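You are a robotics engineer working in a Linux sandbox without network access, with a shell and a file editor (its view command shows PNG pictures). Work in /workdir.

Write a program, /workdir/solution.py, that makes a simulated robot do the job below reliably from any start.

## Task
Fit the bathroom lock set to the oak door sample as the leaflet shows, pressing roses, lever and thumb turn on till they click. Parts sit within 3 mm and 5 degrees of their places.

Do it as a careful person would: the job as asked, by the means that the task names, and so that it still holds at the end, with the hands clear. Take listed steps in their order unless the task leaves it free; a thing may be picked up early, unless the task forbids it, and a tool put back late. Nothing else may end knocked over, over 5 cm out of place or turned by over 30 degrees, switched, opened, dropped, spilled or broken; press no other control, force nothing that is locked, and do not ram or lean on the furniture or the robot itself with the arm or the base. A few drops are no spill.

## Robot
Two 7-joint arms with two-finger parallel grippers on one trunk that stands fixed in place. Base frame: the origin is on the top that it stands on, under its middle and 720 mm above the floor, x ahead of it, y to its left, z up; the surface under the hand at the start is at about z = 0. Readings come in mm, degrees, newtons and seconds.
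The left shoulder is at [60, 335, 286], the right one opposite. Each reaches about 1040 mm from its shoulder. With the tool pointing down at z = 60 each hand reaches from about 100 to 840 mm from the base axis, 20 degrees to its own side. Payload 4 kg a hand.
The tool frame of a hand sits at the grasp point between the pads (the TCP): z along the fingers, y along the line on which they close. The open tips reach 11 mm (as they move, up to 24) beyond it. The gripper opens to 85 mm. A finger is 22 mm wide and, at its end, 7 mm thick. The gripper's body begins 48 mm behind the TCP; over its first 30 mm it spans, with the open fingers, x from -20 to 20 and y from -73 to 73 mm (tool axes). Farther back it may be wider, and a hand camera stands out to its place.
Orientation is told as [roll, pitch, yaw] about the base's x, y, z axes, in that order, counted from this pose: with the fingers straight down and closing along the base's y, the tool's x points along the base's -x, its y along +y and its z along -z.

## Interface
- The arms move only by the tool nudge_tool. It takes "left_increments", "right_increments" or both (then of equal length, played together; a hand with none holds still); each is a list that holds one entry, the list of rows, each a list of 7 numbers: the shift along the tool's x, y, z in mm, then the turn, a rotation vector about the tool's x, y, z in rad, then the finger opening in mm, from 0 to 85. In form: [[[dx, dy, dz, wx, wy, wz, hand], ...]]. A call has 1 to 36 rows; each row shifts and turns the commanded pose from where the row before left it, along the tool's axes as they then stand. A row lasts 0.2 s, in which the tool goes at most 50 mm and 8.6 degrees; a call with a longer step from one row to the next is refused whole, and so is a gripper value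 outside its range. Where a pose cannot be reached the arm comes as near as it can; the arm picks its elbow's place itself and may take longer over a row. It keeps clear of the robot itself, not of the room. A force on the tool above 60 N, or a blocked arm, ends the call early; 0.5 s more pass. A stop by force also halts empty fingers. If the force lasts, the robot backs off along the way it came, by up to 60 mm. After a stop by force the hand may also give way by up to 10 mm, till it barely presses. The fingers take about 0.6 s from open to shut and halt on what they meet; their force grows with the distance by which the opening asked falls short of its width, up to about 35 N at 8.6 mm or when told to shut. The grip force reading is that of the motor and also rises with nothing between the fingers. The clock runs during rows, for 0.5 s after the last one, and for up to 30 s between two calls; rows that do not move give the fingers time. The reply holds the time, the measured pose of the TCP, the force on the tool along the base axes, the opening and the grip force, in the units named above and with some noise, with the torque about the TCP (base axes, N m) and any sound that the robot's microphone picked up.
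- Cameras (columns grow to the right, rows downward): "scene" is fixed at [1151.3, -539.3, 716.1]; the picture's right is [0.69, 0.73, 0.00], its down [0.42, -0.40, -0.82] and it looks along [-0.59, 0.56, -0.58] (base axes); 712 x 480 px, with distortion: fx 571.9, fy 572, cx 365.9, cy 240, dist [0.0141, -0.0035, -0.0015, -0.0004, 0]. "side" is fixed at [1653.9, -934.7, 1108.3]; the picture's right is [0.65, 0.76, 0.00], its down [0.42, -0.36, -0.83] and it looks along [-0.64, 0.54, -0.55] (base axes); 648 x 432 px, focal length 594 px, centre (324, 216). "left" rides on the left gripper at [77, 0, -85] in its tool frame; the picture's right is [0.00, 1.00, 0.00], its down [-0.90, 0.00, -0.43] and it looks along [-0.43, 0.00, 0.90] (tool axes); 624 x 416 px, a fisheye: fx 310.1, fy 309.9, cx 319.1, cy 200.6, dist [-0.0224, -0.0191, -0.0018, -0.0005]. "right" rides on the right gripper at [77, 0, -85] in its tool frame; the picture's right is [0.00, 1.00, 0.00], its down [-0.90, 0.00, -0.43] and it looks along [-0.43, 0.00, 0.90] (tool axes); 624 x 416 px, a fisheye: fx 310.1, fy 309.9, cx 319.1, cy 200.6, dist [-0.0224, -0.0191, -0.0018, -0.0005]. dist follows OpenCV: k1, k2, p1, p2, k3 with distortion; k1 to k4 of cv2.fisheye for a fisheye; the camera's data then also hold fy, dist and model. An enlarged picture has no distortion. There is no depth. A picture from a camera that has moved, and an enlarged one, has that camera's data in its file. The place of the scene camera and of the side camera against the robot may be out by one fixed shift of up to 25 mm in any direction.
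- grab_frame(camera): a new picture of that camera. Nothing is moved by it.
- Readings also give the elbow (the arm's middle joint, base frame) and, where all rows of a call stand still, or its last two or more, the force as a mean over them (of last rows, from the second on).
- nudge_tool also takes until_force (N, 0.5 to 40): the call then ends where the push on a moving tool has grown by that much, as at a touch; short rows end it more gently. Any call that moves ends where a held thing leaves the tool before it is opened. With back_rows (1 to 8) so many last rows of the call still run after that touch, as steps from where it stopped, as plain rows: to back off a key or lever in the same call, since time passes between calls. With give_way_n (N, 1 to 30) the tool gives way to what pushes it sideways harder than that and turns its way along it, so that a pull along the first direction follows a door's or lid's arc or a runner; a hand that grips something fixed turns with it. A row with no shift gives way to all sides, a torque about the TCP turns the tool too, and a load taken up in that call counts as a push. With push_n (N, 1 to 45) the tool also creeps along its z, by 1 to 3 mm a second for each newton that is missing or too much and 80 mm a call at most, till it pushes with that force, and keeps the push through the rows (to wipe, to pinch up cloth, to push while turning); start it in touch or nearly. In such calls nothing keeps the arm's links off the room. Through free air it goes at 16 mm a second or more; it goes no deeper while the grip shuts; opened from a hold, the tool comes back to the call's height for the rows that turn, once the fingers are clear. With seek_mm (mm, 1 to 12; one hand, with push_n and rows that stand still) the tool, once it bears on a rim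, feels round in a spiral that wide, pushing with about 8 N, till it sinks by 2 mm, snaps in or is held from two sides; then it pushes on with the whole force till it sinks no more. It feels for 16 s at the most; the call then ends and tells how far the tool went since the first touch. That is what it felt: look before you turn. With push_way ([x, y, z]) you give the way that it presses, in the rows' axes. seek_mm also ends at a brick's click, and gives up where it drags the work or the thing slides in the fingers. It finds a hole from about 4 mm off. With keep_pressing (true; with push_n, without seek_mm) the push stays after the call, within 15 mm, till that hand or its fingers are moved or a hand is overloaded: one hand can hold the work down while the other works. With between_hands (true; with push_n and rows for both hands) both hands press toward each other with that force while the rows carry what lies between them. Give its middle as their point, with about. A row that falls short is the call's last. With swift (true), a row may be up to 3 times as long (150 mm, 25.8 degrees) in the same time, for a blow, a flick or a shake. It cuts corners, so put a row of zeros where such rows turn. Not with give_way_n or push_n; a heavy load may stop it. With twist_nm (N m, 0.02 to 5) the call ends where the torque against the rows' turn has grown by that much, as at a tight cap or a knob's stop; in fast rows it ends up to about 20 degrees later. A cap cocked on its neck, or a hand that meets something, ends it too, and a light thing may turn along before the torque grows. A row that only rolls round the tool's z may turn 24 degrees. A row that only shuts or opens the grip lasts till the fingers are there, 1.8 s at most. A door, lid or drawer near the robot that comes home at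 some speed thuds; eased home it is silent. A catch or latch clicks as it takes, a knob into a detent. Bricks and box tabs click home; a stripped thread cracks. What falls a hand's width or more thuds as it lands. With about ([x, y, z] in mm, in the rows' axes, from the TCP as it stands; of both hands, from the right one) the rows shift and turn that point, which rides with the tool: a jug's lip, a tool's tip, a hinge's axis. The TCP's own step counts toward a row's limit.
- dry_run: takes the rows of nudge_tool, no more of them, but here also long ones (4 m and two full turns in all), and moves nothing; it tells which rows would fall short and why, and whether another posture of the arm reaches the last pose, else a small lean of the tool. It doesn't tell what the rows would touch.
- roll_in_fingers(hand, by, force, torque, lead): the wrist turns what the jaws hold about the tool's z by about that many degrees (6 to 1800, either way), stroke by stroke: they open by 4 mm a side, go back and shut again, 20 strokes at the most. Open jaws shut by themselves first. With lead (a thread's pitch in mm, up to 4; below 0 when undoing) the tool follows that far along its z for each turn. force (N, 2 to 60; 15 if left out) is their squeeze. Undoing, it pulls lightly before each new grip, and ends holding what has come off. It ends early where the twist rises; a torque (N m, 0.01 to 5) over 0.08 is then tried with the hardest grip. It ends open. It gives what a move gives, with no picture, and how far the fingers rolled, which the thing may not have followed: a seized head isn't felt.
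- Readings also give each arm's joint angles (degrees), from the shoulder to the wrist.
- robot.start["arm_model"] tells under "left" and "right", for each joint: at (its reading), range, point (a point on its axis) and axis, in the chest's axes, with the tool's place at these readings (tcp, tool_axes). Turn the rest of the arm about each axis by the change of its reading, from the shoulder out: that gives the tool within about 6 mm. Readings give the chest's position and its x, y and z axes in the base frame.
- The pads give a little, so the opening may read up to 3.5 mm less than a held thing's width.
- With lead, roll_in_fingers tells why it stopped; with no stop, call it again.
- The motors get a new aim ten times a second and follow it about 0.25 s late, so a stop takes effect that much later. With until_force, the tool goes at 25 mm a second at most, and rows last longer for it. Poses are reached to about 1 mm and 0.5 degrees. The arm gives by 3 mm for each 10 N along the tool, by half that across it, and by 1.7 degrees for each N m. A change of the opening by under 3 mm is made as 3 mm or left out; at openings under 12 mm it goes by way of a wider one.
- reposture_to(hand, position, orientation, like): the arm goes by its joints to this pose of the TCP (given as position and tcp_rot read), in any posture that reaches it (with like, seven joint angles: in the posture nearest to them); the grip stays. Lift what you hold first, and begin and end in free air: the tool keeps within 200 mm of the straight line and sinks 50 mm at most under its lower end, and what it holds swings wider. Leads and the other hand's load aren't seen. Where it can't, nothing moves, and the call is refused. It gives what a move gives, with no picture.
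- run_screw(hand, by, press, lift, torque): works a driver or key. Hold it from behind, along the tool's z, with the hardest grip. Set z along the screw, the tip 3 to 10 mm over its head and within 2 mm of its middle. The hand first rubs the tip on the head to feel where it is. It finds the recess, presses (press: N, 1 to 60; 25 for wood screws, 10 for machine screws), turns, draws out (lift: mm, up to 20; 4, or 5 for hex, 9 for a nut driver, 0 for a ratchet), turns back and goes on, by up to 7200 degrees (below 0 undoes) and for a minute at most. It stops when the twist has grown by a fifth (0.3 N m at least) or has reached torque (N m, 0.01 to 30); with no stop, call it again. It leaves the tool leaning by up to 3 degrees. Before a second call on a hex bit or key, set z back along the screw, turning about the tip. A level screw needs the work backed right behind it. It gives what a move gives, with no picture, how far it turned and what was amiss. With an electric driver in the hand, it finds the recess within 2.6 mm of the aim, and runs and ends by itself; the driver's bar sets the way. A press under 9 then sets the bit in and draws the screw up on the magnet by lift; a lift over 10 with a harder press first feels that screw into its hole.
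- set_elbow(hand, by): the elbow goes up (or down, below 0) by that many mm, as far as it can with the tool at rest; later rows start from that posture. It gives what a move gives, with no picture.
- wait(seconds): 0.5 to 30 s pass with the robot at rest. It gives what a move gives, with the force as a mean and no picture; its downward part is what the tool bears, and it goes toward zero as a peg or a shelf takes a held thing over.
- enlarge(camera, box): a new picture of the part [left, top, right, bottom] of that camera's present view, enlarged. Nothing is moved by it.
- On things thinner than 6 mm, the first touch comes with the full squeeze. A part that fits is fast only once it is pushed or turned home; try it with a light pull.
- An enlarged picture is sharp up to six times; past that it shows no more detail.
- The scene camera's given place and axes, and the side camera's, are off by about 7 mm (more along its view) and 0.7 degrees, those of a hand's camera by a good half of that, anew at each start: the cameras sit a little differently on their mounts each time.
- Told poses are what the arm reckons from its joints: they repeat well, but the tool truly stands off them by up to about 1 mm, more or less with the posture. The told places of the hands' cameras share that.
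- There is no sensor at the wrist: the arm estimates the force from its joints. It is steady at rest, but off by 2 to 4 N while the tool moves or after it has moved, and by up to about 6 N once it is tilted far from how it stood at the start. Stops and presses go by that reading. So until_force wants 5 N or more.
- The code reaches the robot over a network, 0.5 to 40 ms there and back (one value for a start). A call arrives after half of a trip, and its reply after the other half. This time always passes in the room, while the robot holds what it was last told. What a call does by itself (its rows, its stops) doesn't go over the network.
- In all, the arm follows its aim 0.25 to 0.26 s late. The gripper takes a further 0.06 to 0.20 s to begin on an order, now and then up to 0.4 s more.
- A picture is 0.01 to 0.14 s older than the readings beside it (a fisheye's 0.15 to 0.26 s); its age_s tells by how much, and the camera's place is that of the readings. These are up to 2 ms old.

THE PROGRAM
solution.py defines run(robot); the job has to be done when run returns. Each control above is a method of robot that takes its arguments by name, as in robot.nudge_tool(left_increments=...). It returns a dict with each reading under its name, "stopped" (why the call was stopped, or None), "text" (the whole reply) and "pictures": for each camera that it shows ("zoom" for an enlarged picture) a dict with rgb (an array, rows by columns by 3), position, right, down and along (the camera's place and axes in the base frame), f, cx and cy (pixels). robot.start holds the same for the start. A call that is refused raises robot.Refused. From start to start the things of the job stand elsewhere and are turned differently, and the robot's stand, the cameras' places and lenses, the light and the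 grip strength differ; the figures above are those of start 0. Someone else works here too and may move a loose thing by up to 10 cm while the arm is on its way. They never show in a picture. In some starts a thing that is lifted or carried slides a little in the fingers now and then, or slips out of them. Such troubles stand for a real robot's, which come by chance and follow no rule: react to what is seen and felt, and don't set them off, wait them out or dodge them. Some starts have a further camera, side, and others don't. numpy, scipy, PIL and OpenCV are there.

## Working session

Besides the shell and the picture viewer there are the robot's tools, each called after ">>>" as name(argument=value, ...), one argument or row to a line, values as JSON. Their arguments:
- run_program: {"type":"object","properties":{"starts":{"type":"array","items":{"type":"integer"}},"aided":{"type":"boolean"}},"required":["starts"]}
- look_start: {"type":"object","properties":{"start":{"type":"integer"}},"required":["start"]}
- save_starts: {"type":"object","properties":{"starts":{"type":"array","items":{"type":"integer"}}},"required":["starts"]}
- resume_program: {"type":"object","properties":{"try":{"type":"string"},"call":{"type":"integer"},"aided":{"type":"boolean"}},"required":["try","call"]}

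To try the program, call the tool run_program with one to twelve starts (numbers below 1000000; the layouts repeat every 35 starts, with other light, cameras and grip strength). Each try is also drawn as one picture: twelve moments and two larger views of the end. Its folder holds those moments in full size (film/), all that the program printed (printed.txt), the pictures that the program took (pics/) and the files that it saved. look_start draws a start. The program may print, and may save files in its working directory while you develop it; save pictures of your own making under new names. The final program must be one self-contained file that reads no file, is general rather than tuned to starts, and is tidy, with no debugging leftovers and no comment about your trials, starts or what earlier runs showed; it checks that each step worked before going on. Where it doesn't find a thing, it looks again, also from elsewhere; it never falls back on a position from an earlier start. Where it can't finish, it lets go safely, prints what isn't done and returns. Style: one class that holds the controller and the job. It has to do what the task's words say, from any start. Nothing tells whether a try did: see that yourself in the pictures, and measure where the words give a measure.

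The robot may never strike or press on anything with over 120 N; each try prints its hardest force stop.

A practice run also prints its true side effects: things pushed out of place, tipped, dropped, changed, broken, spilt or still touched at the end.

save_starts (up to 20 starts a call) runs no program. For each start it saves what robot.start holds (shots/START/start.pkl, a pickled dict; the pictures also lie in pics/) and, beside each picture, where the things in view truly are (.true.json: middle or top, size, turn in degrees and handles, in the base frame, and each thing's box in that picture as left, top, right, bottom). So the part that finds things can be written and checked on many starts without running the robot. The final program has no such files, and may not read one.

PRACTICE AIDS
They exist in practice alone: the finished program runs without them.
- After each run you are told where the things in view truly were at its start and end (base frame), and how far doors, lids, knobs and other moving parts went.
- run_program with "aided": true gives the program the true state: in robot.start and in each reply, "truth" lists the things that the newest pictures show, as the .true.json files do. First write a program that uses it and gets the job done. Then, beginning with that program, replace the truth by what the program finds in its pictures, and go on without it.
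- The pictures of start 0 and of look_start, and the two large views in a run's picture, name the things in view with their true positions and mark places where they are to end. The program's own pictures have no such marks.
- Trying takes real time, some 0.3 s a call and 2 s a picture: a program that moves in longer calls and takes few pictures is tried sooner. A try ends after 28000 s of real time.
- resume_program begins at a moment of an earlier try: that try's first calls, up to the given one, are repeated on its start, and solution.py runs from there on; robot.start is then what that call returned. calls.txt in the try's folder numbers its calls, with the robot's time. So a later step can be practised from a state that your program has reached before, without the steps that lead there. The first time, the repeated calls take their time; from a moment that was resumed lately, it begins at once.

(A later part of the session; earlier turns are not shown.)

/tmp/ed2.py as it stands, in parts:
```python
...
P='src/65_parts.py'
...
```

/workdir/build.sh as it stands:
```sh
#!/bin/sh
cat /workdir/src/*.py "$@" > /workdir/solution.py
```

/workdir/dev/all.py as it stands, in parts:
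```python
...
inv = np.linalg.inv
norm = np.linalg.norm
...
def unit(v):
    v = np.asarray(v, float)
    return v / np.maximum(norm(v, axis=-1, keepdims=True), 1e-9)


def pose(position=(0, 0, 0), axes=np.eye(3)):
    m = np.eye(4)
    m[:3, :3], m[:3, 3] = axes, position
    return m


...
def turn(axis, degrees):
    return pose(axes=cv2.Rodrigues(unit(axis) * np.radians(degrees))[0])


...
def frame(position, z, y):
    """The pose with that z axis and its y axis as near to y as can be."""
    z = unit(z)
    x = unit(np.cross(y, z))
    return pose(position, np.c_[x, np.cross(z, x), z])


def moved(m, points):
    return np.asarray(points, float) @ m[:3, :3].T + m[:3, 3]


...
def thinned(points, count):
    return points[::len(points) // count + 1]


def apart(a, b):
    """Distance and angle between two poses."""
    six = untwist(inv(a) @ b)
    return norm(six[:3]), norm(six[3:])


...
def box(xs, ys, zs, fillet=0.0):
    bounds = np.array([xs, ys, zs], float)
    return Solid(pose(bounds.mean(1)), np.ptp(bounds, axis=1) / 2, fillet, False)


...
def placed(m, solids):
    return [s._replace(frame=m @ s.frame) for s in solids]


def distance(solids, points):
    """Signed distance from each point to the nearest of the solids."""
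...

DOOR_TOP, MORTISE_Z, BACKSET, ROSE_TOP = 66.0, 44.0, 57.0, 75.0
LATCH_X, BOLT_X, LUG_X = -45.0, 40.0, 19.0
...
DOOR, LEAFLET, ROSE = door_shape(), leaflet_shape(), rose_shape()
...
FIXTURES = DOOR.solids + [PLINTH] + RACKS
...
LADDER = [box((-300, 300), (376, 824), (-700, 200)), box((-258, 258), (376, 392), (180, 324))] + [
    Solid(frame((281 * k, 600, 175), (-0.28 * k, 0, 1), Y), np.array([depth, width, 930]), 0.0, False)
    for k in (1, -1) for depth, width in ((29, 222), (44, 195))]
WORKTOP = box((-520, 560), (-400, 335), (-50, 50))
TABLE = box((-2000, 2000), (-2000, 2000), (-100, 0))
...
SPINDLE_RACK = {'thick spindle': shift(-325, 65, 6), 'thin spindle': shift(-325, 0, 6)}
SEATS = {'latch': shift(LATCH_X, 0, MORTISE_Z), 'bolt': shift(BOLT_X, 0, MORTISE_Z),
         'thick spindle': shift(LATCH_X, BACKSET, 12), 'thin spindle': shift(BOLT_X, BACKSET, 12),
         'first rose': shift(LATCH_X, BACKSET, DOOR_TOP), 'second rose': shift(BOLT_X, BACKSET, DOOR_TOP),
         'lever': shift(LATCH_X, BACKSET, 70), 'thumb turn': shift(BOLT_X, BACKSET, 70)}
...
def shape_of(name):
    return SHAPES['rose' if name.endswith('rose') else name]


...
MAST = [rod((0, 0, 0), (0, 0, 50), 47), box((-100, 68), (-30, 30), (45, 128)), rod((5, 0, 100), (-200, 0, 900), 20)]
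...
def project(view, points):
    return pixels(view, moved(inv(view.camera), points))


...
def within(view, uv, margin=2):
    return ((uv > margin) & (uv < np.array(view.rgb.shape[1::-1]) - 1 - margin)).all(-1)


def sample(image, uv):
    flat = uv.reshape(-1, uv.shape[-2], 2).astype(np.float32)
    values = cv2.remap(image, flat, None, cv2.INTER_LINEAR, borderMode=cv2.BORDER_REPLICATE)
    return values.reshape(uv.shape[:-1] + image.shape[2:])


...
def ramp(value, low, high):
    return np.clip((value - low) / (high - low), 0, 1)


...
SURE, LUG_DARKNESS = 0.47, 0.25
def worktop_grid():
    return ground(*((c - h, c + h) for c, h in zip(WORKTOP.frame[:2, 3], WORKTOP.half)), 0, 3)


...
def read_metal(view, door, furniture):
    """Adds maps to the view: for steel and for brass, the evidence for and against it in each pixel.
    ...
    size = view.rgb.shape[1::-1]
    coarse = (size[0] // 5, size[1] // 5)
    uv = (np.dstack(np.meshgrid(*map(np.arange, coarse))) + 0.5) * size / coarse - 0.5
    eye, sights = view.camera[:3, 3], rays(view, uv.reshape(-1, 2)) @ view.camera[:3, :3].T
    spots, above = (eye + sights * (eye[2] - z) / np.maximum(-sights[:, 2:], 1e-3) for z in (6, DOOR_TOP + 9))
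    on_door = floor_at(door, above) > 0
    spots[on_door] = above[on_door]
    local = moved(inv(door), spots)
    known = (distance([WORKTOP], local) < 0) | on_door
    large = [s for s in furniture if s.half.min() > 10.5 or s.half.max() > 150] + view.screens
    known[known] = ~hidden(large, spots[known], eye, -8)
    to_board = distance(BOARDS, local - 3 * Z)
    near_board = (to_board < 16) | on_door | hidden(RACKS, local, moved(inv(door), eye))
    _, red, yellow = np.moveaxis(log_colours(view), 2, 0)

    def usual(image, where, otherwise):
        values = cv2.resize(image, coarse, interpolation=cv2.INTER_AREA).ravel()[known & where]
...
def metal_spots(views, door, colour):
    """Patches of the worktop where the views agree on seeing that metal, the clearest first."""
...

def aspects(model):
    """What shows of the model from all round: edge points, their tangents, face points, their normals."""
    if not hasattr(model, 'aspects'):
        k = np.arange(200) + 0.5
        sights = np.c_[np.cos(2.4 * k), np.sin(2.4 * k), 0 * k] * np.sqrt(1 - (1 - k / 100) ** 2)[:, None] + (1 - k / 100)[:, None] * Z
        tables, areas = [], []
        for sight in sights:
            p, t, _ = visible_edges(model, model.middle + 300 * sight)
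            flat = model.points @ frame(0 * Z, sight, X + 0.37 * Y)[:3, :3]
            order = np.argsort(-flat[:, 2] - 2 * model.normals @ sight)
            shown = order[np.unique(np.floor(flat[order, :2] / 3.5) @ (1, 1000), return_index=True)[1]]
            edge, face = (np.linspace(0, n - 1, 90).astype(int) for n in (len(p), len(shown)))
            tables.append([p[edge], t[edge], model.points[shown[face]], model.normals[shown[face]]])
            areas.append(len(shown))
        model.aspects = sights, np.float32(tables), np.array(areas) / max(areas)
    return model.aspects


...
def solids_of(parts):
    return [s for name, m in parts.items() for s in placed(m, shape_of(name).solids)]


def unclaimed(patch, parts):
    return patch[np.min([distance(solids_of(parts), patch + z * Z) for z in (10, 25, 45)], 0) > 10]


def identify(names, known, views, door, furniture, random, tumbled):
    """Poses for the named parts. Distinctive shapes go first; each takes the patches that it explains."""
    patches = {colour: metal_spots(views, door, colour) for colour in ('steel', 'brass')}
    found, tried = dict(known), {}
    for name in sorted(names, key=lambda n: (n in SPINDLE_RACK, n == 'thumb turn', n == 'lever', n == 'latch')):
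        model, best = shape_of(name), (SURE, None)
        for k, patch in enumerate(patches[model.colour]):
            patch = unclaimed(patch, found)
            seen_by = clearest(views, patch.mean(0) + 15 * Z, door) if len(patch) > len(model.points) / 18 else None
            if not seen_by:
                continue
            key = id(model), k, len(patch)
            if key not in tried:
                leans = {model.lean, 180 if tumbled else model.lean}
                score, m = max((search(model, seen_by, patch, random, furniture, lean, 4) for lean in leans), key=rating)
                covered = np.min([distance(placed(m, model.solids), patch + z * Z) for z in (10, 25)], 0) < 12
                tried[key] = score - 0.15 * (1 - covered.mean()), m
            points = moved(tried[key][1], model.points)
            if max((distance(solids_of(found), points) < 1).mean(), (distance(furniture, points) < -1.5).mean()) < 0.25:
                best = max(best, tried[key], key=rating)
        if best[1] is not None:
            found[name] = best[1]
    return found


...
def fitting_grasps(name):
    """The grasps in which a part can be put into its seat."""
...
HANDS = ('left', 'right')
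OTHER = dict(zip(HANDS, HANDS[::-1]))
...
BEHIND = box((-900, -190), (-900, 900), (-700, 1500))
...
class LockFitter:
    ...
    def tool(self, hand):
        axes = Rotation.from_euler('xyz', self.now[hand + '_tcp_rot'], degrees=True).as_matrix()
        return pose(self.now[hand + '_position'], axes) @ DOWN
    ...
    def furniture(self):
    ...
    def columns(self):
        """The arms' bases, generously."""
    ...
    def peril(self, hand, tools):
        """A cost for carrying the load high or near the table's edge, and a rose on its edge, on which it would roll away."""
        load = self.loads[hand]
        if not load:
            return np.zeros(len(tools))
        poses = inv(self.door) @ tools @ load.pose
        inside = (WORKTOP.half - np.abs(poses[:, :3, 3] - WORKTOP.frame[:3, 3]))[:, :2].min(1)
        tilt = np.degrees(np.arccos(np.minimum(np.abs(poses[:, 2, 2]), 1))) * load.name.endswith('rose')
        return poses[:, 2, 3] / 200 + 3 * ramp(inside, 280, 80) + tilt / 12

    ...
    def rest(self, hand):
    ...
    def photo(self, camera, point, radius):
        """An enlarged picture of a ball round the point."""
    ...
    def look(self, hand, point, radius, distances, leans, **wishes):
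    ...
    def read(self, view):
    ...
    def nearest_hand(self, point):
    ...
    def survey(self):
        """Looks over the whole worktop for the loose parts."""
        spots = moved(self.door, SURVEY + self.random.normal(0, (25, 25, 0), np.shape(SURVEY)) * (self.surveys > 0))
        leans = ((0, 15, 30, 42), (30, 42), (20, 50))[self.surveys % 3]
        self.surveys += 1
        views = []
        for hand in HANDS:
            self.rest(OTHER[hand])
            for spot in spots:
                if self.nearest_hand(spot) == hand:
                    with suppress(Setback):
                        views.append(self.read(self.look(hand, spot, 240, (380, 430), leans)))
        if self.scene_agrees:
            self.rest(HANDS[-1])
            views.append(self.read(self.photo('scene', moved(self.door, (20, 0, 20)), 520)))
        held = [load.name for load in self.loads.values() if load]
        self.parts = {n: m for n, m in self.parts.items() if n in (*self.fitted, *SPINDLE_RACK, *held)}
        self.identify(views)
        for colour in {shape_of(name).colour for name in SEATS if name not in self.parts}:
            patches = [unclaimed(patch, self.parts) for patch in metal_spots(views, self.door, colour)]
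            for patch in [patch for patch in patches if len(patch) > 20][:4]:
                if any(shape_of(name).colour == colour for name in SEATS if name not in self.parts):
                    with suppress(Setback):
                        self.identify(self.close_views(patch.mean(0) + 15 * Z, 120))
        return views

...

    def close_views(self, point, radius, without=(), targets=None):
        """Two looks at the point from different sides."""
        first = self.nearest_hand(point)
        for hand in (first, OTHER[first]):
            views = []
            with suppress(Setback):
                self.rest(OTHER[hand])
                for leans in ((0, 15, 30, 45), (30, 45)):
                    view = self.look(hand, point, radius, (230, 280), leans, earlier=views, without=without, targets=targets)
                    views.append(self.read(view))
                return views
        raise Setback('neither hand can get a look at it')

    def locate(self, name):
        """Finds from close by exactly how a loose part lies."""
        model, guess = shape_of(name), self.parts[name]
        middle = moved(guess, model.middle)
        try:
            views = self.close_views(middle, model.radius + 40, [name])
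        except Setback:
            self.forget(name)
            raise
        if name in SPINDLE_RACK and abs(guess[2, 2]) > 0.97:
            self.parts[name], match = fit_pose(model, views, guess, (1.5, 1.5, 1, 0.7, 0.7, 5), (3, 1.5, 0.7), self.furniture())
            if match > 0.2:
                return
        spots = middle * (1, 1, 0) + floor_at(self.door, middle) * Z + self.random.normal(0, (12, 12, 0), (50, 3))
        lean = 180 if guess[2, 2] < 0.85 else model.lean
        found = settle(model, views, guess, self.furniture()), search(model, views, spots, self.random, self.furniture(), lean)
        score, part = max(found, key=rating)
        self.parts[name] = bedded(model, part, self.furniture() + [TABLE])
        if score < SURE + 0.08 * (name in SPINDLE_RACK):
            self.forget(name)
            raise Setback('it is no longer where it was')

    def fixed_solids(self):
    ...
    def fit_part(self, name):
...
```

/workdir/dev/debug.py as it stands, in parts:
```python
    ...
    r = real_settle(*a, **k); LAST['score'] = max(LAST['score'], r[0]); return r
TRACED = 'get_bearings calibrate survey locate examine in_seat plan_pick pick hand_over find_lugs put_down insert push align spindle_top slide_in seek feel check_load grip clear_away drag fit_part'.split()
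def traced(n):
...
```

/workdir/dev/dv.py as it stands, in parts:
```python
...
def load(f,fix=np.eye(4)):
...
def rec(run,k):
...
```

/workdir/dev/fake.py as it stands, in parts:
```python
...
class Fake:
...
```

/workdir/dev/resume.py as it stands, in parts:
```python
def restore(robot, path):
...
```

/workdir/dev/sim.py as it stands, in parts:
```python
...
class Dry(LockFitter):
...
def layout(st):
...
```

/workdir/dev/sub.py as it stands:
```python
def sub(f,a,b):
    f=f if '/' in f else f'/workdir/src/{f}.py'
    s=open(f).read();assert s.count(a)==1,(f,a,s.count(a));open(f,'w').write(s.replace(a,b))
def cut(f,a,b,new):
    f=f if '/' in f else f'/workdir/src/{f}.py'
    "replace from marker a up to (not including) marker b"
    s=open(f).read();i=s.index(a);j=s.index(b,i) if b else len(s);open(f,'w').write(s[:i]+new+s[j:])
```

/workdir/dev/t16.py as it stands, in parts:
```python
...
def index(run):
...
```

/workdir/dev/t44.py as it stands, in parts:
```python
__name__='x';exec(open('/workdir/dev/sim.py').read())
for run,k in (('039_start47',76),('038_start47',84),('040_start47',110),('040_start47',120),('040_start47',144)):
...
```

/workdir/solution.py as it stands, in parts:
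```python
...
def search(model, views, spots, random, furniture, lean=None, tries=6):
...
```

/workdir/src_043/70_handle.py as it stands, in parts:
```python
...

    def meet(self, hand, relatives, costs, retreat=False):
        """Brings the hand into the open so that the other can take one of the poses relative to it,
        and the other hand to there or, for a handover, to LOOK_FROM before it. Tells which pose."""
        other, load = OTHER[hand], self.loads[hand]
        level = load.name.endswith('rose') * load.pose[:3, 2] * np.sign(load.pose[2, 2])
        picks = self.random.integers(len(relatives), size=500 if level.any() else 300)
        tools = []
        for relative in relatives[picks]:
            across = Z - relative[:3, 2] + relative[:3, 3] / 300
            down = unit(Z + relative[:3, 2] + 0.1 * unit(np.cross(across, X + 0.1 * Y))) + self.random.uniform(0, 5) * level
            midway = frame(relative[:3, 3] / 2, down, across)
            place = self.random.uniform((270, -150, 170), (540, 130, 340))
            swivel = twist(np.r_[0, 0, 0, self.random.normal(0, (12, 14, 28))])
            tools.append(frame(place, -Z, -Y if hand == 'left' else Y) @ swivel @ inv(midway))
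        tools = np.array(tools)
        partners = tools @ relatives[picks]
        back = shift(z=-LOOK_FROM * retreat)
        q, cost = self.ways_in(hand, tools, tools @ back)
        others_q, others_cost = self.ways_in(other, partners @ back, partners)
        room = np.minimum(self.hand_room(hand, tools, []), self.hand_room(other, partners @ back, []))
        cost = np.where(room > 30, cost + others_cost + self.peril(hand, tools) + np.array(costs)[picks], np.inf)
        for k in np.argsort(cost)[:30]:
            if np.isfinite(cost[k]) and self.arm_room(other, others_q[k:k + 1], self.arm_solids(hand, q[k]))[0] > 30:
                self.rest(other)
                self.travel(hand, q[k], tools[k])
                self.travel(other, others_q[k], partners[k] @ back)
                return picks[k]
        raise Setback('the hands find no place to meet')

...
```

```bash
cd /workdir && export OMP_NUM_THREADS=1 OPENBLAS_NUM_THREADS=1 && python3 - <<'EOF'
exec(open('/workdir/dev/sub.py').read())
sub('20_models','WORKTOP = box((-520, 560), (-400, 335), (-50, 50))','WORKTOP = box((-600, 600), (-430, 370), (-50, 50))')
sub('40_parts','known = (distance([WORKTOP], local) < 0) | on_door','known = (distance([WORKTOP], local) < -10) | on_door')
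sub('50_robot','3 * ramp(inside, 280, 80)','3.5 * ramp(inside, 340, 110)')
sub('40_parts','''def aspects(model):''','''def unseen(spots, views):
    """Those of the spots that no view shows against a plain background."""
    for view in views:
        uv = project(view, spots)
        spots = spots[~within(view, uv) | (sample(view.metal['steel'], uv[None])[0].sum(1) < 128)] if len(spots) else spots
    return spots


def aspects(model):''')
cut('65_parts','''        if self.scene_agrees:
            self.rest(HANDS[-1])''','''    def close_views(''','''        blind = moved(self.door, worktop_grid()[3::7, 3::7].reshape(-1, 3) + 15 * Z)
        blind = unseen(blind[distance(self.furniture() + self.columns(), blind) > 12], views)
        if self.scene_agrees:
            self.rest(HANDS[-1])
            views.append(self.read(self.photo('scene', moved(self.door, (20, 0, 20)), 620)))
        held = [load.name for load in self.loads.values() if load]
        self.parts = {n: m for n, m in self.parts.items() if n in (*self.fitted, *SPINDLE_RACK, *held)}
        self.make_out(views)
        if self.missing():
            views += self.fill_gaps(blind)
            self.make_out(views)
        return views

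    def missing(self):
        return [name for name in SEATS if name not in self.parts]

    def fill_gaps(self, blind):
        """Looks at the largest patches of the worktop that have not been seen."""
        views = []
        for _ in range(5):
            if len(blind):
                near = norm(blind[:, None] - blind, axis=2) < 130
                patch = near[(near.sum(1) * self.random.uniform(0.4, 1, len(blind))).argmax()]
                spot, hand = blind[patch].mean(0), self.nearest_hand(blind[patch].mean(0))
                with suppress(Setback):
                    self.rest(OTHER[hand])
                    views.append(self.read(self.look(hand, spot, 220, (300, 380), (0, 20, 40), targets=thinned(blind[patch], 20))))
                blind = unseen(blind[~patch], views[-1:])
        return views

    def make_out(self, views):
        """Names the parts in the views, and takes a closer look at metal that is left unexplained."""
        self.identify(views)
        for colour in ('steel', 'brass'):
            patches = [unclaimed(patch, self.parts) for patch in metal_spots(views, self.door, colour)]
            for patch in [patch for patch in patches if len(patch) > 20][:4]:
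                if any(shape_of(name).colour == colour for name in self.missing()):
                    with suppress(Setback):
                        self.identify(self.close_views(patch.mean(0) + 15 * Z, 120))

    def identify(self, views):
        fixed = self.furniture() + self.columns()
        self.parts = identify(self.missing(), self.parts, views, self.door, fixed, self.random, self.surveys > 1)

''')
sub('65_parts','''        if score < SURE + 0.08 * (name in SPINDLE_RACK):
''','''        taken = (distance(self.fixed_solids(), moved(part, model.points)) < 0.5).mean() > 0.6
        if taken or score < SURE + 0.08 * (name in SPINDLE_RACK):
''')
EOF
./build.sh; cat > dev/t52.py <<'EOF'
exec(open('/workdir/dev/dv.py').read())
run=sys.argv[1]
for a,b in [tuple(map(int,x.split('-'))) for x in sys.argv[2:]]:
    Rs=[rec(run,k) for k in range(a,b+1)];R=Rs[0];furn=placed(R.door,FIXTURES+LADDER)+placed(R.leaflet,LEAFLET.solids)+MAST+[BEHIND]
    views=[read_metal(r.view,R.door,furn) for r in Rs]
    print(a,b,[(len(p),moved(inv(R.door),p.mean(0)).round()[:2].tolist()) for p in metal_spots(views,R.door,'steel')])
    blind=moved(R.door,worktop_grid()[3::7,3::7].reshape(-1,3)+15*Z);blind=blind[distance(furn,blind)>12];n=len(blind)
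    blind=unseen(blind,[v for v in views if v.name!='scene']);print(' blind',len(blind),'of',n)
    known={n:m for n,m in R.parts.items() if n in R.fitted}
    t=time.time();P=identify([n for n in SEATS if n not in known],known,views,R.door,furn,np.random.default_rng(0),True)
    print(' ',{n:(moved(inv(R.door)@m,shape_of(n).middle).round().tolist(),round(m[2,2],1)) for n,m in P.items() if n not in known},time.time()-t)
EOF
python3 dev/t52.py 043_start69 96-102 112-118 127-133 140-146
```

```text
96 102 [(454, [440.0, 104.0]), (346, [68.0, -63.0]), (142, [246.0, -49.0]), (91, [-40.0, -404.0]), (12, [43.0, 6.0])]
 blind 395 of 1687
  {'first rose': ([65.0, -61.0, 8.0], np.float64(1.0)), 'lever': ([455.0, 107.0, 16.0], np.float64(-0.5)), 'thumb turn': ([245.0, -50.0, 17.0], np.float64(-0.0))} 15.886318683624268
112 118 [(706, [434.0, 103.0]), (440, [-32.0, 42.0]), (259, [-114.0, 109.0]), (167, [245.0, -48.0]), (104, [-39.0, -403.0])]
 blind 470 of 1687
  {'lever': ([448.0, 105.0, 17.0], np.float64(-0.0)), 'thumb turn': ([244.0, -48.0, 16.0], np.float64(0.0))} 16.344608545303345
127 133 [(501, [441.0, 104.0]), (476, [-38.0, 47.0]), (234, [-117.0, 106.0]), (151, [246.0, -48.0]), (104, [-39.0, -403.0])]
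 blind 358 of 1687
  {'thumb turn': ([246.0, -49.0, 21.0], np.float64(0.2))} 18.68450617790222
140 146 [(537, [439.0, 94.0]), (377, [-37.0, 45.0]), (216, [-120.0, 107.0]), (167, [245.0, -47.0]), (58, [-38.0, -406.0])]
 blind 432 of 1687
  {'thumb turn': ([244.0, -50.0, 17.0], np.float64(0.0))} 18.40456199645996
```

```bash
cd /workdir && export OMP_NUM_THREADS=1 OPENBLAS_NUM_THREADS=1 && python3 - <<'EOF'
exec(open('/workdir/dev/sub.py').read())
sub('65_parts','''        taken = (distance(self.fixed_solids(), moved(part, model.points)) < 0.5).mean() > 0.6
        if taken or score < SURE + 0.08 * (name in SPINDLE_RACK):
''','''        if score < SURE + 0.08 * (name in SPINDLE_RACK) or twin_of(name, part, self.parts):
''')
sub('40_parts','''def identify(names,''','''def twin_of(name, m, parts):
    """Whether that pose is just another part of the same shape over again."""
    return any(n != name and shape_of(n) is shape_of(name) and apart(m, other)[0] < 20 for n, other in parts.items())


def identify(names,''')
sub('40_parts','''            if max((distance(solids_of(found), points) < 1).mean(), (distance(furniture, points) < -1.5).mean()) < 0.25:
''','''            overlap = max((distance(solids_of(found), points) < 1).mean(), (distance(furniture, points) < -1.5).mean())
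            if overlap < 0.25 and not twin_of(name, tried[key][1], found):
''')
EOF
grep -n " 109[0-9]\.[0-9] s" runs/043_start69/calls.txt; ls runs/043_start69/*.pkl; python3 dev/tr.py 043_start69 right 531 535 | cut -c1-120
cat > dev/snippet.py <<'EOF'
s=restore(robot,'/workdir/runs/043_start69/state533.pkl')
s.aims={h:s.tool(h) for h in HANDS}
s.save=lambda:None
s.fit_part('second rose')
EOF
sed -i "s/clear_away drag fit_part/clear_away drag fill_gaps fit_part/" dev/debug.py; ./build.sh dev/debug.py dev/resume.py
```

```text
531:531 1090.1 s nudge_tool
532:532 1091.0 s nudge_tool
533:533 1092.2 s nudge_tool
534:534 1095.7 s reposture_to
535:535 1099.2 s reposture_to
runs/043_start69/state107.pkl
runs/043_start69/state136.pkl
runs/043_start69/state151.pkl
runs/043_start69/state178.pkl
runs/043_start69/state193.pkl
runs/043_start69/state238.pkl
runs/043_start69/state251.pkl
runs/043_start69/state284.pkl
runs/043_start69/state331.pkl
runs/043_start69/state374.pkl
runs/043_start69/state387.pkl
runs/043_start69/state421.pkl
runs/043_start69/state435.pkl
runs/043_start69/state441.pkl
runs/043_start69/state460.pkl
runs/043_start69/state466.pkl
runs/043_start69/state504.pkl
runs/043_start69/state510.pkl
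runs/043_start69/state533.pkl
runs/043_start69/state55.pkl
runs/043_start69/trace.pkl
531 nudge_ r 1090 [435.1 106.8  86.9] [   0.     0.3 -167.4] gap 50.4 gf 36.9 F [-2.4 -0.5  1.3] snap es on the row's li
532 nudge_ r 1091 [435.1 107.   86.8] [   0.3   -0.1 -167.4] gap 64.3 gf 0.1 F [-1.9 -0.4  1.5]  
533 nudge_ r 1092 [434.6 106.8 142.4] [   0.3   -0.1 -167.4] gap 64.3 gf 0.1 F [-1.5  0.6 -1.5]  
534 repost r 1096 [ 228.9 -328.8  404.5] [  0.1   0.1 144.8] gap 64.3 gf 0.0 F [-0.6  2.4  1. ]  
535 repost l 1099 [ 229.  -328.8  404.5] [  0.1   0.  144.3] gap 64.3 gf 0.1 F [-1.4  1.8  1.4]  
```

>>> resume_program(
  try="043_start69",
  call=533,
  aided=true,
)

```text
start 69: the program ran to its end; ended at 1529 s after 205 calls; force stops 0; side effects: none; picture: runs/045_start69/film.png
truly, at the start (base frame, mm): tubular latch middle [208.0, 196.0, 11.0], turned 132.0 degrees; thick spindle middle [155.0, 115.0, 46.0], turned 0.0 degrees; tubular bolt middle [283.0, -105.0, 10.0], turned 150.0 degrees; thin spindle middle [155.0, 50.0, 42.0], turned 0.0 degrees; door rose middle [547.0, -11.0, 9.0], turned -139.0 degrees; door rose middle [454.0, -12.0, 9.0], turned 32.0 degrees; lever handle middle [936.0, 158.0, 13.0], turned 26.0 degrees; thumb turn middle [725.0, 0.0, 19.0], turned -87.0 degrees; step ladder middle [480.0, 650.0, 175.0], turned 90.0 degrees; lock set leaflet middle [850.0, 314.0, 133.0], turned 0.0 degrees
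truly, at the end (base frame, mm): 
second rose: it is no longer where it was
```

```bash
cd /workdir && cat runs/045_start69/printed.txt; grep -v 'feel\|slide_in\|REFUSED' runs/045_start69/log.txt | cut -c1-170 | head -60
```

```text
second rose: it is no longer where it was
1216 c598   fill_gaps  v127-131 
1255 c617  survey  v112-137 lever[448. 106.  19.] thumb t[244. -48.  16.] second [-507. -289.   20.] ERR ? ? ?
1280 c625  !! locate second rose it is no longer where it was
1350 c660  survey  v140-150 lever[452. 106.  17.] thumb t[246. -50.  19.] second [  -8. -417.   25.] ERR ? ? ?
1359 c666  locate second rose v151-152 sc0.61  
1359 c666  plan_pick second rose  right cost 0.3 lean 8 w52 open 70 fits False
1378 c673   grip right second rose  gap 51.5
1380 c674  pick second rose v153-153 m0.41
1396 c682   check_load right  sup 111/336 40/294 change [ 0.3  0.2 -1.5  0.  -0.2  0. ] gap 50.9 
1407 c686   grip left second rose  gap 50.9
1409 c688  hand_over right v154-155 
1440 c700   check_load left  sup 161/331 29/212 change [-0.8  0.7 -0.3  0.   0.1  0. ] gap 50.9 
1440 c700  find_lugs left v156-157 
1473 c710    check_load left  sup 178/332 101/193 change [ 0.4 -0.1 -0.   0.2  0.3  0. ] gap 50.9 
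1480 c715    check_load left  sup 191/332 106/192 change [ 0.1 -0.1  0.2  0.1 -0.1 -0. ] gap 50.9 
1486 c716   align left second rose v158-161 
1486 c716   spindle_top thin spindle  [ 0.4  0.3 72. ]
1500 c725  insert left v158-161 
1526 c733      > nudge_tool snap |  15 (left hand): the force on the tool changed by as much as was asked
1529 c735  push second rose  left 0.6
1529 c735 fit_part second rose v112-161 
```

View /workdir/runs/045_start69/film.png

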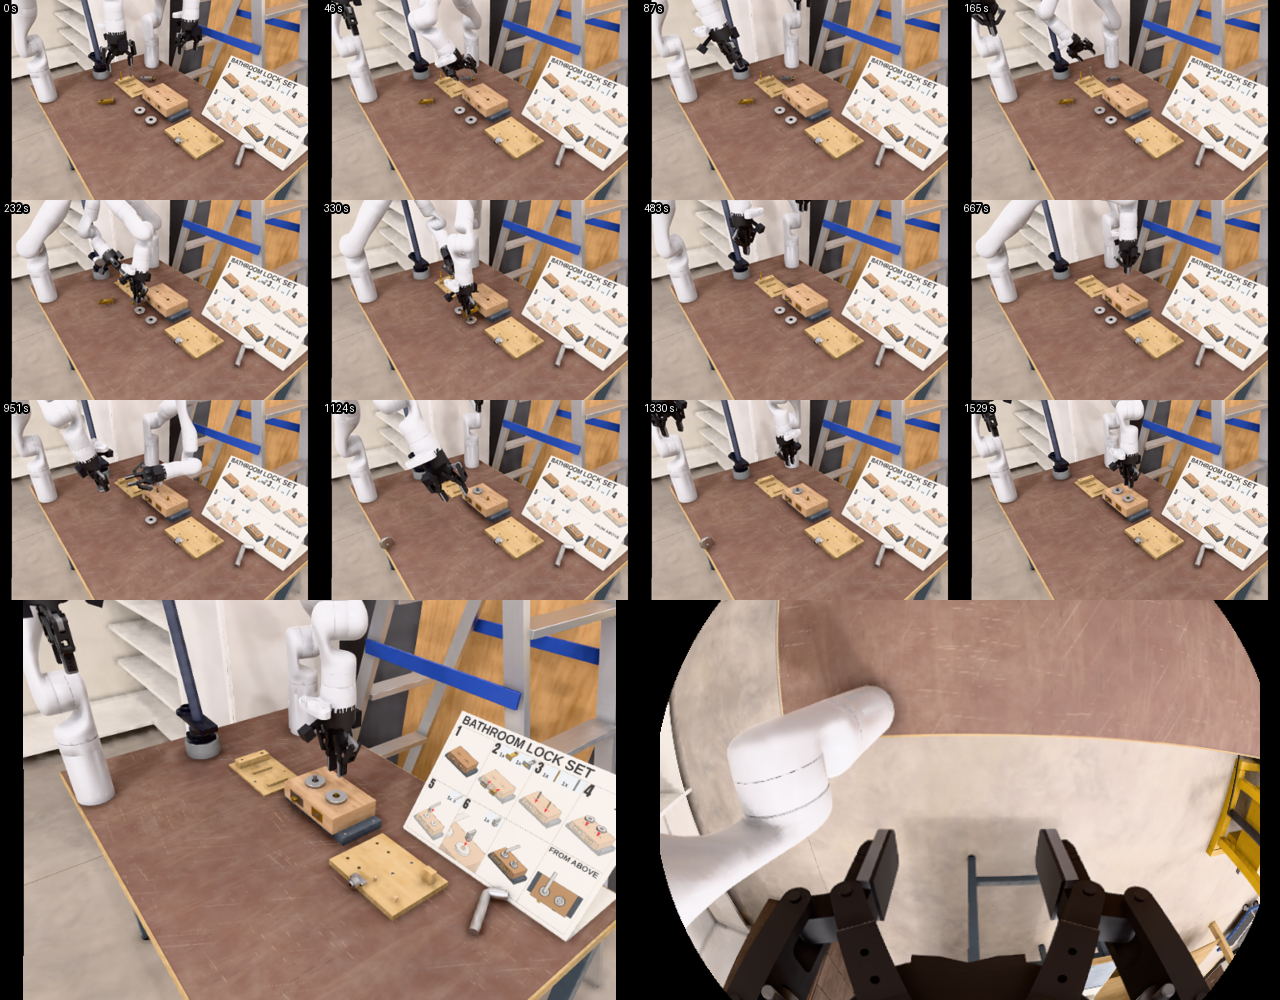

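```bash
cd /workdir && export OMP_NUM_THREADS=1 OPENBLAS_NUM_THREADS=1 && ./build.sh && python3 dev/show.py 300 4 -o 045_69:125,126,127,128,129,130,131,132,134,136,138,139
```

```text
(no output)
```

View /workdir/v/a.png

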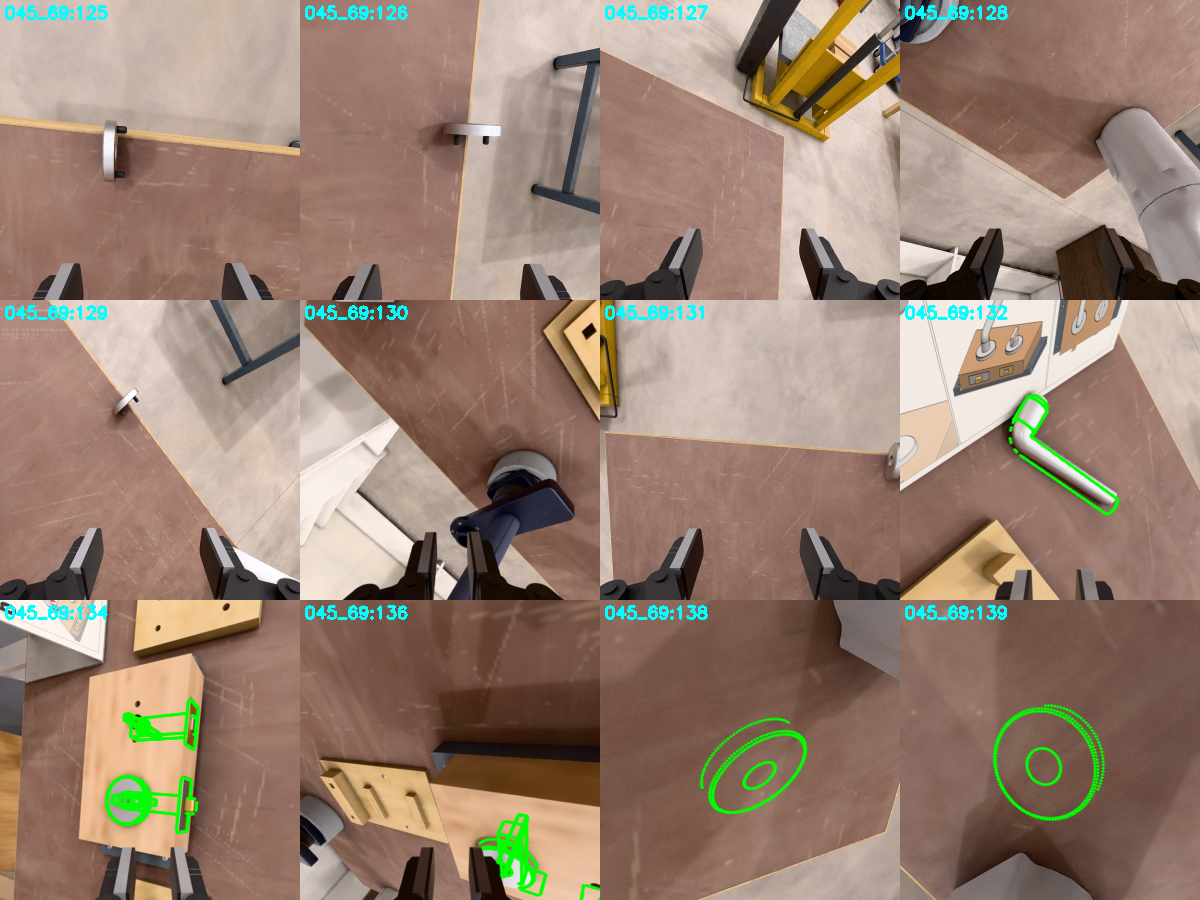

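```bash
cd /workdir && export OMP_NUM_THREADS=1 OPENBLAS_NUM_THREADS=1 && ./build.sh && python3 -m py_compile solution.py && cat > dev/unused.py <<'EOF'
import ast,re
src=open('/workdir/solution.py').read();t=ast.parse(src)
names=set()
for n in ast.walk(t):
    if isinstance(n,(ast.FunctionDef,ast.ClassDef)): names.add(n.name)
    if isinstance(n,ast.Name) and isinstance(n.ctx,ast.Store): names.add(n.id)
    if isinstance(n,ast.Attribute) and isinstance(n.ctx,ast.Store): names.add(n.attr)
    if isinstance(n,ast.alias): names.add((n.asname or n.name))
    if isinstance(n,ast.arg): names.add(n.arg)
print('once only:',[n for n in sorted(names) if len(re.findall(r'\b%s\b'%re.escape(n),src))<2])
for f in ast.walk(t):
    if isinstance(f,ast.FunctionDef):
        st={n.id for n in ast.walk(f) if isinstance(n,ast.Name) and isinstance(n.ctx,ast.Store)}|{a.arg for a in f.args.args}
        ld={n.id for n in ast.walk(f) if isinstance(n,ast.Name) and isinstance(n.ctx,ast.Load)}
        u=st-ld-{'_'}
        if u: print(f.name,u)
print('longest line',max(map(len,src.split('\n'))),'lines',src.count('\n'))
print([l for l in src.split('\n') if re.search(r'open\(|pickle|truth|debug|start \d|run \d|trial|TODO',l)])
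EOF
python3 dev/unused.py; timeout 540 python3 dev/sim.py 0 5 22 12 2>&1 | cut -c1-900
```

```text
once only: ['ROSE_TOP', '__init__', 'run']
longest line 142 lines 2370
[]
The lock set is fitted.
0 T=586 cpu=27 | latch: l c1.1/0.0 lean3 0s <0.6> w0.9 push[16,0s] | bolt: l c0.5/0.0 lean4 0s <1.3> w0.9 push[16,0s] | thick s: r c0.5/0.0 lean1 0s <1.5> w0.8 push[16,1s] push[9,0s] | thin sp: r c0.5/0.0 lean0 0s <1.5> w0.8 push[14,0s] push[9,0s] | first r: r c1.2/0.0 lean10 1s <4.3> <4.3> w0.6 push[19,1s] | second : l c1.3/0.0 lean17 1s <3.7> <2.9> w0.9 push[15,0s] | lever: l c1.2/0.0 lean8 1s <2.4> <2.4> <1.9> hand_over[25,1s] <1.2> w0.8 | thumb t: r c0.7/0.0 lean2 1s <0.9> hand_over[24,1s] <0.9> <1.8> <1.5> <1.8> w0.9
The lock set is fitted.
5 T=603 cpu=27 | lever: r c5.9/0.0 lean40 4s <1.9> <2.5> <4.0> put_down[15,1s] clear_away[49,6s] | latch: r c0.7/0.0 lean4 0s <2.9> <2.2> w0.9 push[14,0s] | bolt: l c1.0/0.0 lean9 0s <2.1> <0.8> w0.8 push[17,0s] | thick s: l c0.6/0.0 lean0 0s <1.6> w0.8 push[16,0s] push[9,0s] | thin sp: l c1.5/0.0 lean12 0s <1.7> w0.8 push[16,0s] push[9,0s] | first r: r c0.5/0.0 lean2 1s <3.2> <3.2> w0.9 push[12,0s] | second : r c2.0/0.0 lean22 1s <2.9> <2.9> w0.9 push[12,0s] | lever: r c1.8/0.0 lean25 0s <4.0> w0.9 | thumb t: l c4.9/0.0 lean27 1s <2.3> hand_over[18,1s] <1.3> w0.9
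The lock set is fitted.
22 T=569 cpu=27 | latch: r c1.5/0.0 lean18 1s <3.2> put_down[6,0s] | latch: l c3.9/0.0 lean6 0s <3.2> <1.6> w0.9 push[14,0s] | bolt: l c1.0/0.0 lean4 0s <0.6> w0.9 push[14,0s] | thick s: r c0.9/0.0 lean0 0s <1.5> w0.7 push[14,0s] push[9,0s] | thin sp: r c0.6/0.0 lean1 0s <1.5> w0.7 push[13,0s] push[9,0s] | first r: l c0.4/0.0 lean0 1s <2.7> <2.7> w0.7 push[15,0s] | second : l c0.2/0.0 lean0 1s <3.2> <3.1> w0.9 push[12,0s] | lever: r c0.3/0.0 lean3 1s <2.6> <1.0> hand_over[18,1s] <1.2> w0.9 | thumb t: r c2.5/0.0 lean6 2s <1.1> hand_over[27,1s] <1.6> <1.7> w0.9
The lock set is fitted.
12 T=587 cpu=25 | latch: l c0.5/0.0 lean4 0s <2.2> w0.8 push[16,0s] | bolt: r c0.6/0.0 lean4 0s <0.6> w0.8 push[16,0s] | thick s: r c0.5/0.0 lean0 0s <1.5> w0.8 push[15,1s] push[9,0s] | thin sp: l c0.4/0.0 lean0 0s <1.5> w0.9 push[17,0s] push[9,0s] | first r: r c2.0/0.0 lean19 0s <4.7> <4.5> <4.3> w0.7 push[15,0s] | second : r c0.2/0.0 lean0 1s <4.2> <4.2> w0.5 push[18,0s] | lever: l c1.1/0.0 lean4 2s <0.9> <1.0> hand_over[18,1s] <1.2> w0.8 | thumb t: r c2.7/0.0 lean2 1s <0.8> <0.6> <0.8> hand_over[27,1s] <1.9> <1.7> w0.9
```

```bash
cd /workdir && export OMP_NUM_THREADS=1 OPENBLAS_NUM_THREADS=1 && python3 - <<'EOF'
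exec(open('/workdir/dev/sub.py').read())
sub('20_models','DOOR_TOP, MORTISE_Z, BACKSET, ROSE_TOP = 66.0, 44.0, 57.0, 75.0','DOOR_TOP, MORTISE_Z, BACKSET = 66.0, 44.0, 57.0')
EOF
./build.sh; cat > dev/t53.py <<'EOF'
__name__='x';exec(open('/workdir/dev/sim.py').read())
import inspect,textwrap
SRC=open('/workdir/src/70_handle.py').read();a=SRC.index('    def meet(');b=SRC.index('    # -----',a);base=textwrap.dedent(SRC[a:b])
base=base[:base.index('            self.rest(other)')]+"            return tools[k]@load.pose,self.peril(hand,tools[k:k+1])[0],cost[k]\n"
variants={'now':base,
 'wide':base.replace('(12, 14, 28)','(12, 14, 60)'),
 'wide+':base.replace('(12, 14, 28)','(12, 14, 60)').replace('size=500','size=2000'),
 'wide+low':base.replace('(12, 14, 28)','(8, 8, 70)').replace('size=500','size=2000').replace('(270, -150, 170), (540, 130, 340)','(270, -120, 150), (600, 130, 300)')}
for st in (12,5,22):
  for hand in HANDS:
    for tilt in (0,19):
      s=Dry(Fake(st));s.door,s.leaflet,s.parts=layout(st);s.margin=22;LOG=[]
      g=[g for g in fitting_grasps('first rose') if abs(np.degrees(np.arccos(-g.pose[2,2]))-tilt)<1][0]
      s.loads[hand]=load=SimpleNamespace(name='first rose',pose=inv(g.pose),width=52);other=OTHER[hand]
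      to_tool = inv(s.mounts[other] @ s.fixes[other] @ turn(X, 8));centre, normal = load.pose[:3, 3], load.pose[:3, 2]
      sights = [unit(k * np.cross(Y, normal) - 0.6 * normal) for k in (1, -1)]
      rel = np.array([frame(centre + 215 * x, -x, Y) @ turn(Z, a) @ to_tool for x in sights for a in range(0, 360, 45)])
      out=[]
      for n,src in variants.items():
        ns=dict(globals());exec(src,ns);t=time.time();m,p,c=ns['meet'](s,hand,rel,np.zeros(len(rel)))
        out.append('%s %s t%.0f p%.1f c%.1f %.0fs'%(n,(inv(s.door)@m)[:3,3].round().astype(int),np.degrees(np.arccos(m[2,2])),p,c,time.time()-t))
      print(st,hand[0],tilt,' | '.join(out),flush=True)
EOF
timeout 560 python3 dev/t53.py
```

```text
12 l 0 now [-56 -32 291] t9 p2.2 c4.0 1s | wide [-144   33  189] t17 p2.5 c4.4 1s | wide+ [ 38 -90 195] t14 p2.1 c3.5 4s | wide+low [ -7 -73 181] t10 p1.7 c3.4 5s
12 l 19 now [-60 -29 287] t11 p2.3 c4.2 1s | wide [103  75 209] t13 p2.8 c4.1 1s | wide+ [ 35 -86 191] t16 p2.3 c3.8 4s | wide+low [ -7 -71 178] t11 p1.8 c3.6 4s
12 r 0 now [ -67 -196  253] t22 p4.7 c6.3 1s | wide [ -56 -173  159] t36 p5.0 c6.2 1s | wide+ [-103 -189  216] t14 p3.7 c5.5 4s | wide+low [ 87 -77 202] t12 p2.0 c4.3 5s
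12 r 19 now [ 13 -83 202] t38 p4.2 c6.5 1s | wide [-127 -188  249] t19 p4.3 c6.4 1s | wide+ [ 71 -12 202] t13 p2.1 c5.5 4s | wide+low [111 -34 206] t3 p1.3 c3.0 4s
5 l 0 now [206  23 198] t8 p1.7 c4.3 1s | wide [218  24 246] t36 p4.3 c6.3 1s | wide+ [119  16 264] t5 p1.8 c4.6 4s | wide+low [ 51  74 262] t16 p3.3 c4.8 4s
5 l 19 now [203  22 196] t9 p1.7 c4.2 1s | wide [213  28 239] t14 p2.3 c5.7 1s | wide+ [116  12 260] t7 p1.9 c4.4 4s | wide+low [  5  11 294] t7 p2.1 c5.0 5s
5 r 0 now [125  68 182] t22 p3.4 c4.6 1s | wide [204  14 252] t25 p3.3 c5.1 1s | wide+ [283  59 318] t2 p2.2 c5.0 4s | wide+low [267   9 284] t8 p2.2 c3.9 4s
5 r 19 now [219  21 219] t22 p3.0 c4.7 1s | wide [194  67 259] t6 p2.3 c5.5 1s | wide+ [172   3 209] t19 p2.6 c4.3 4s | wide+low [127  28 281] t12 p2.4 c4.4 4s
22 l 0 now [-27 -17 199] t8 p1.7 c3.6 1s | wide [-15  26 186] t29 p3.4 c5.4 1s | wide+ [-94  39 264] t5 p1.9 c4.6 4s | wide+low [-91 -11 219] t20 p2.7 c4.9 4s
22 l 19 now [-30 -15 196] t9 p1.7 c3.7 1s | wide [-178  103  243] t14 p3.5 c5.5 1s | wide+ [-98  38 260] t7 p2.0 c4.5 4s | wide+low [-21  84 182] t15 p3.0 c5.2 4s
22 r 0 now [ 65 -41 292] t41 p4.8 c7.7 1s | wide [ 76 -22 287] t56 p6.1 c9.6 1s | wide+ [187 122 190] t23 p4.3 c6.2 4s | wide+low [154  64 253] t38 p4.9 c6.7 4s
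22 r 19 now [ 68 -40 297] t35 p4.4 c7.3 1s | wide [219  83 298] t27 p4.5 c7.2 1s | wide+ [145  42 232] t34 p4.2 c6.5 4s | wide+low [151  65 245] t44 p5.4 c6.8 4s
```

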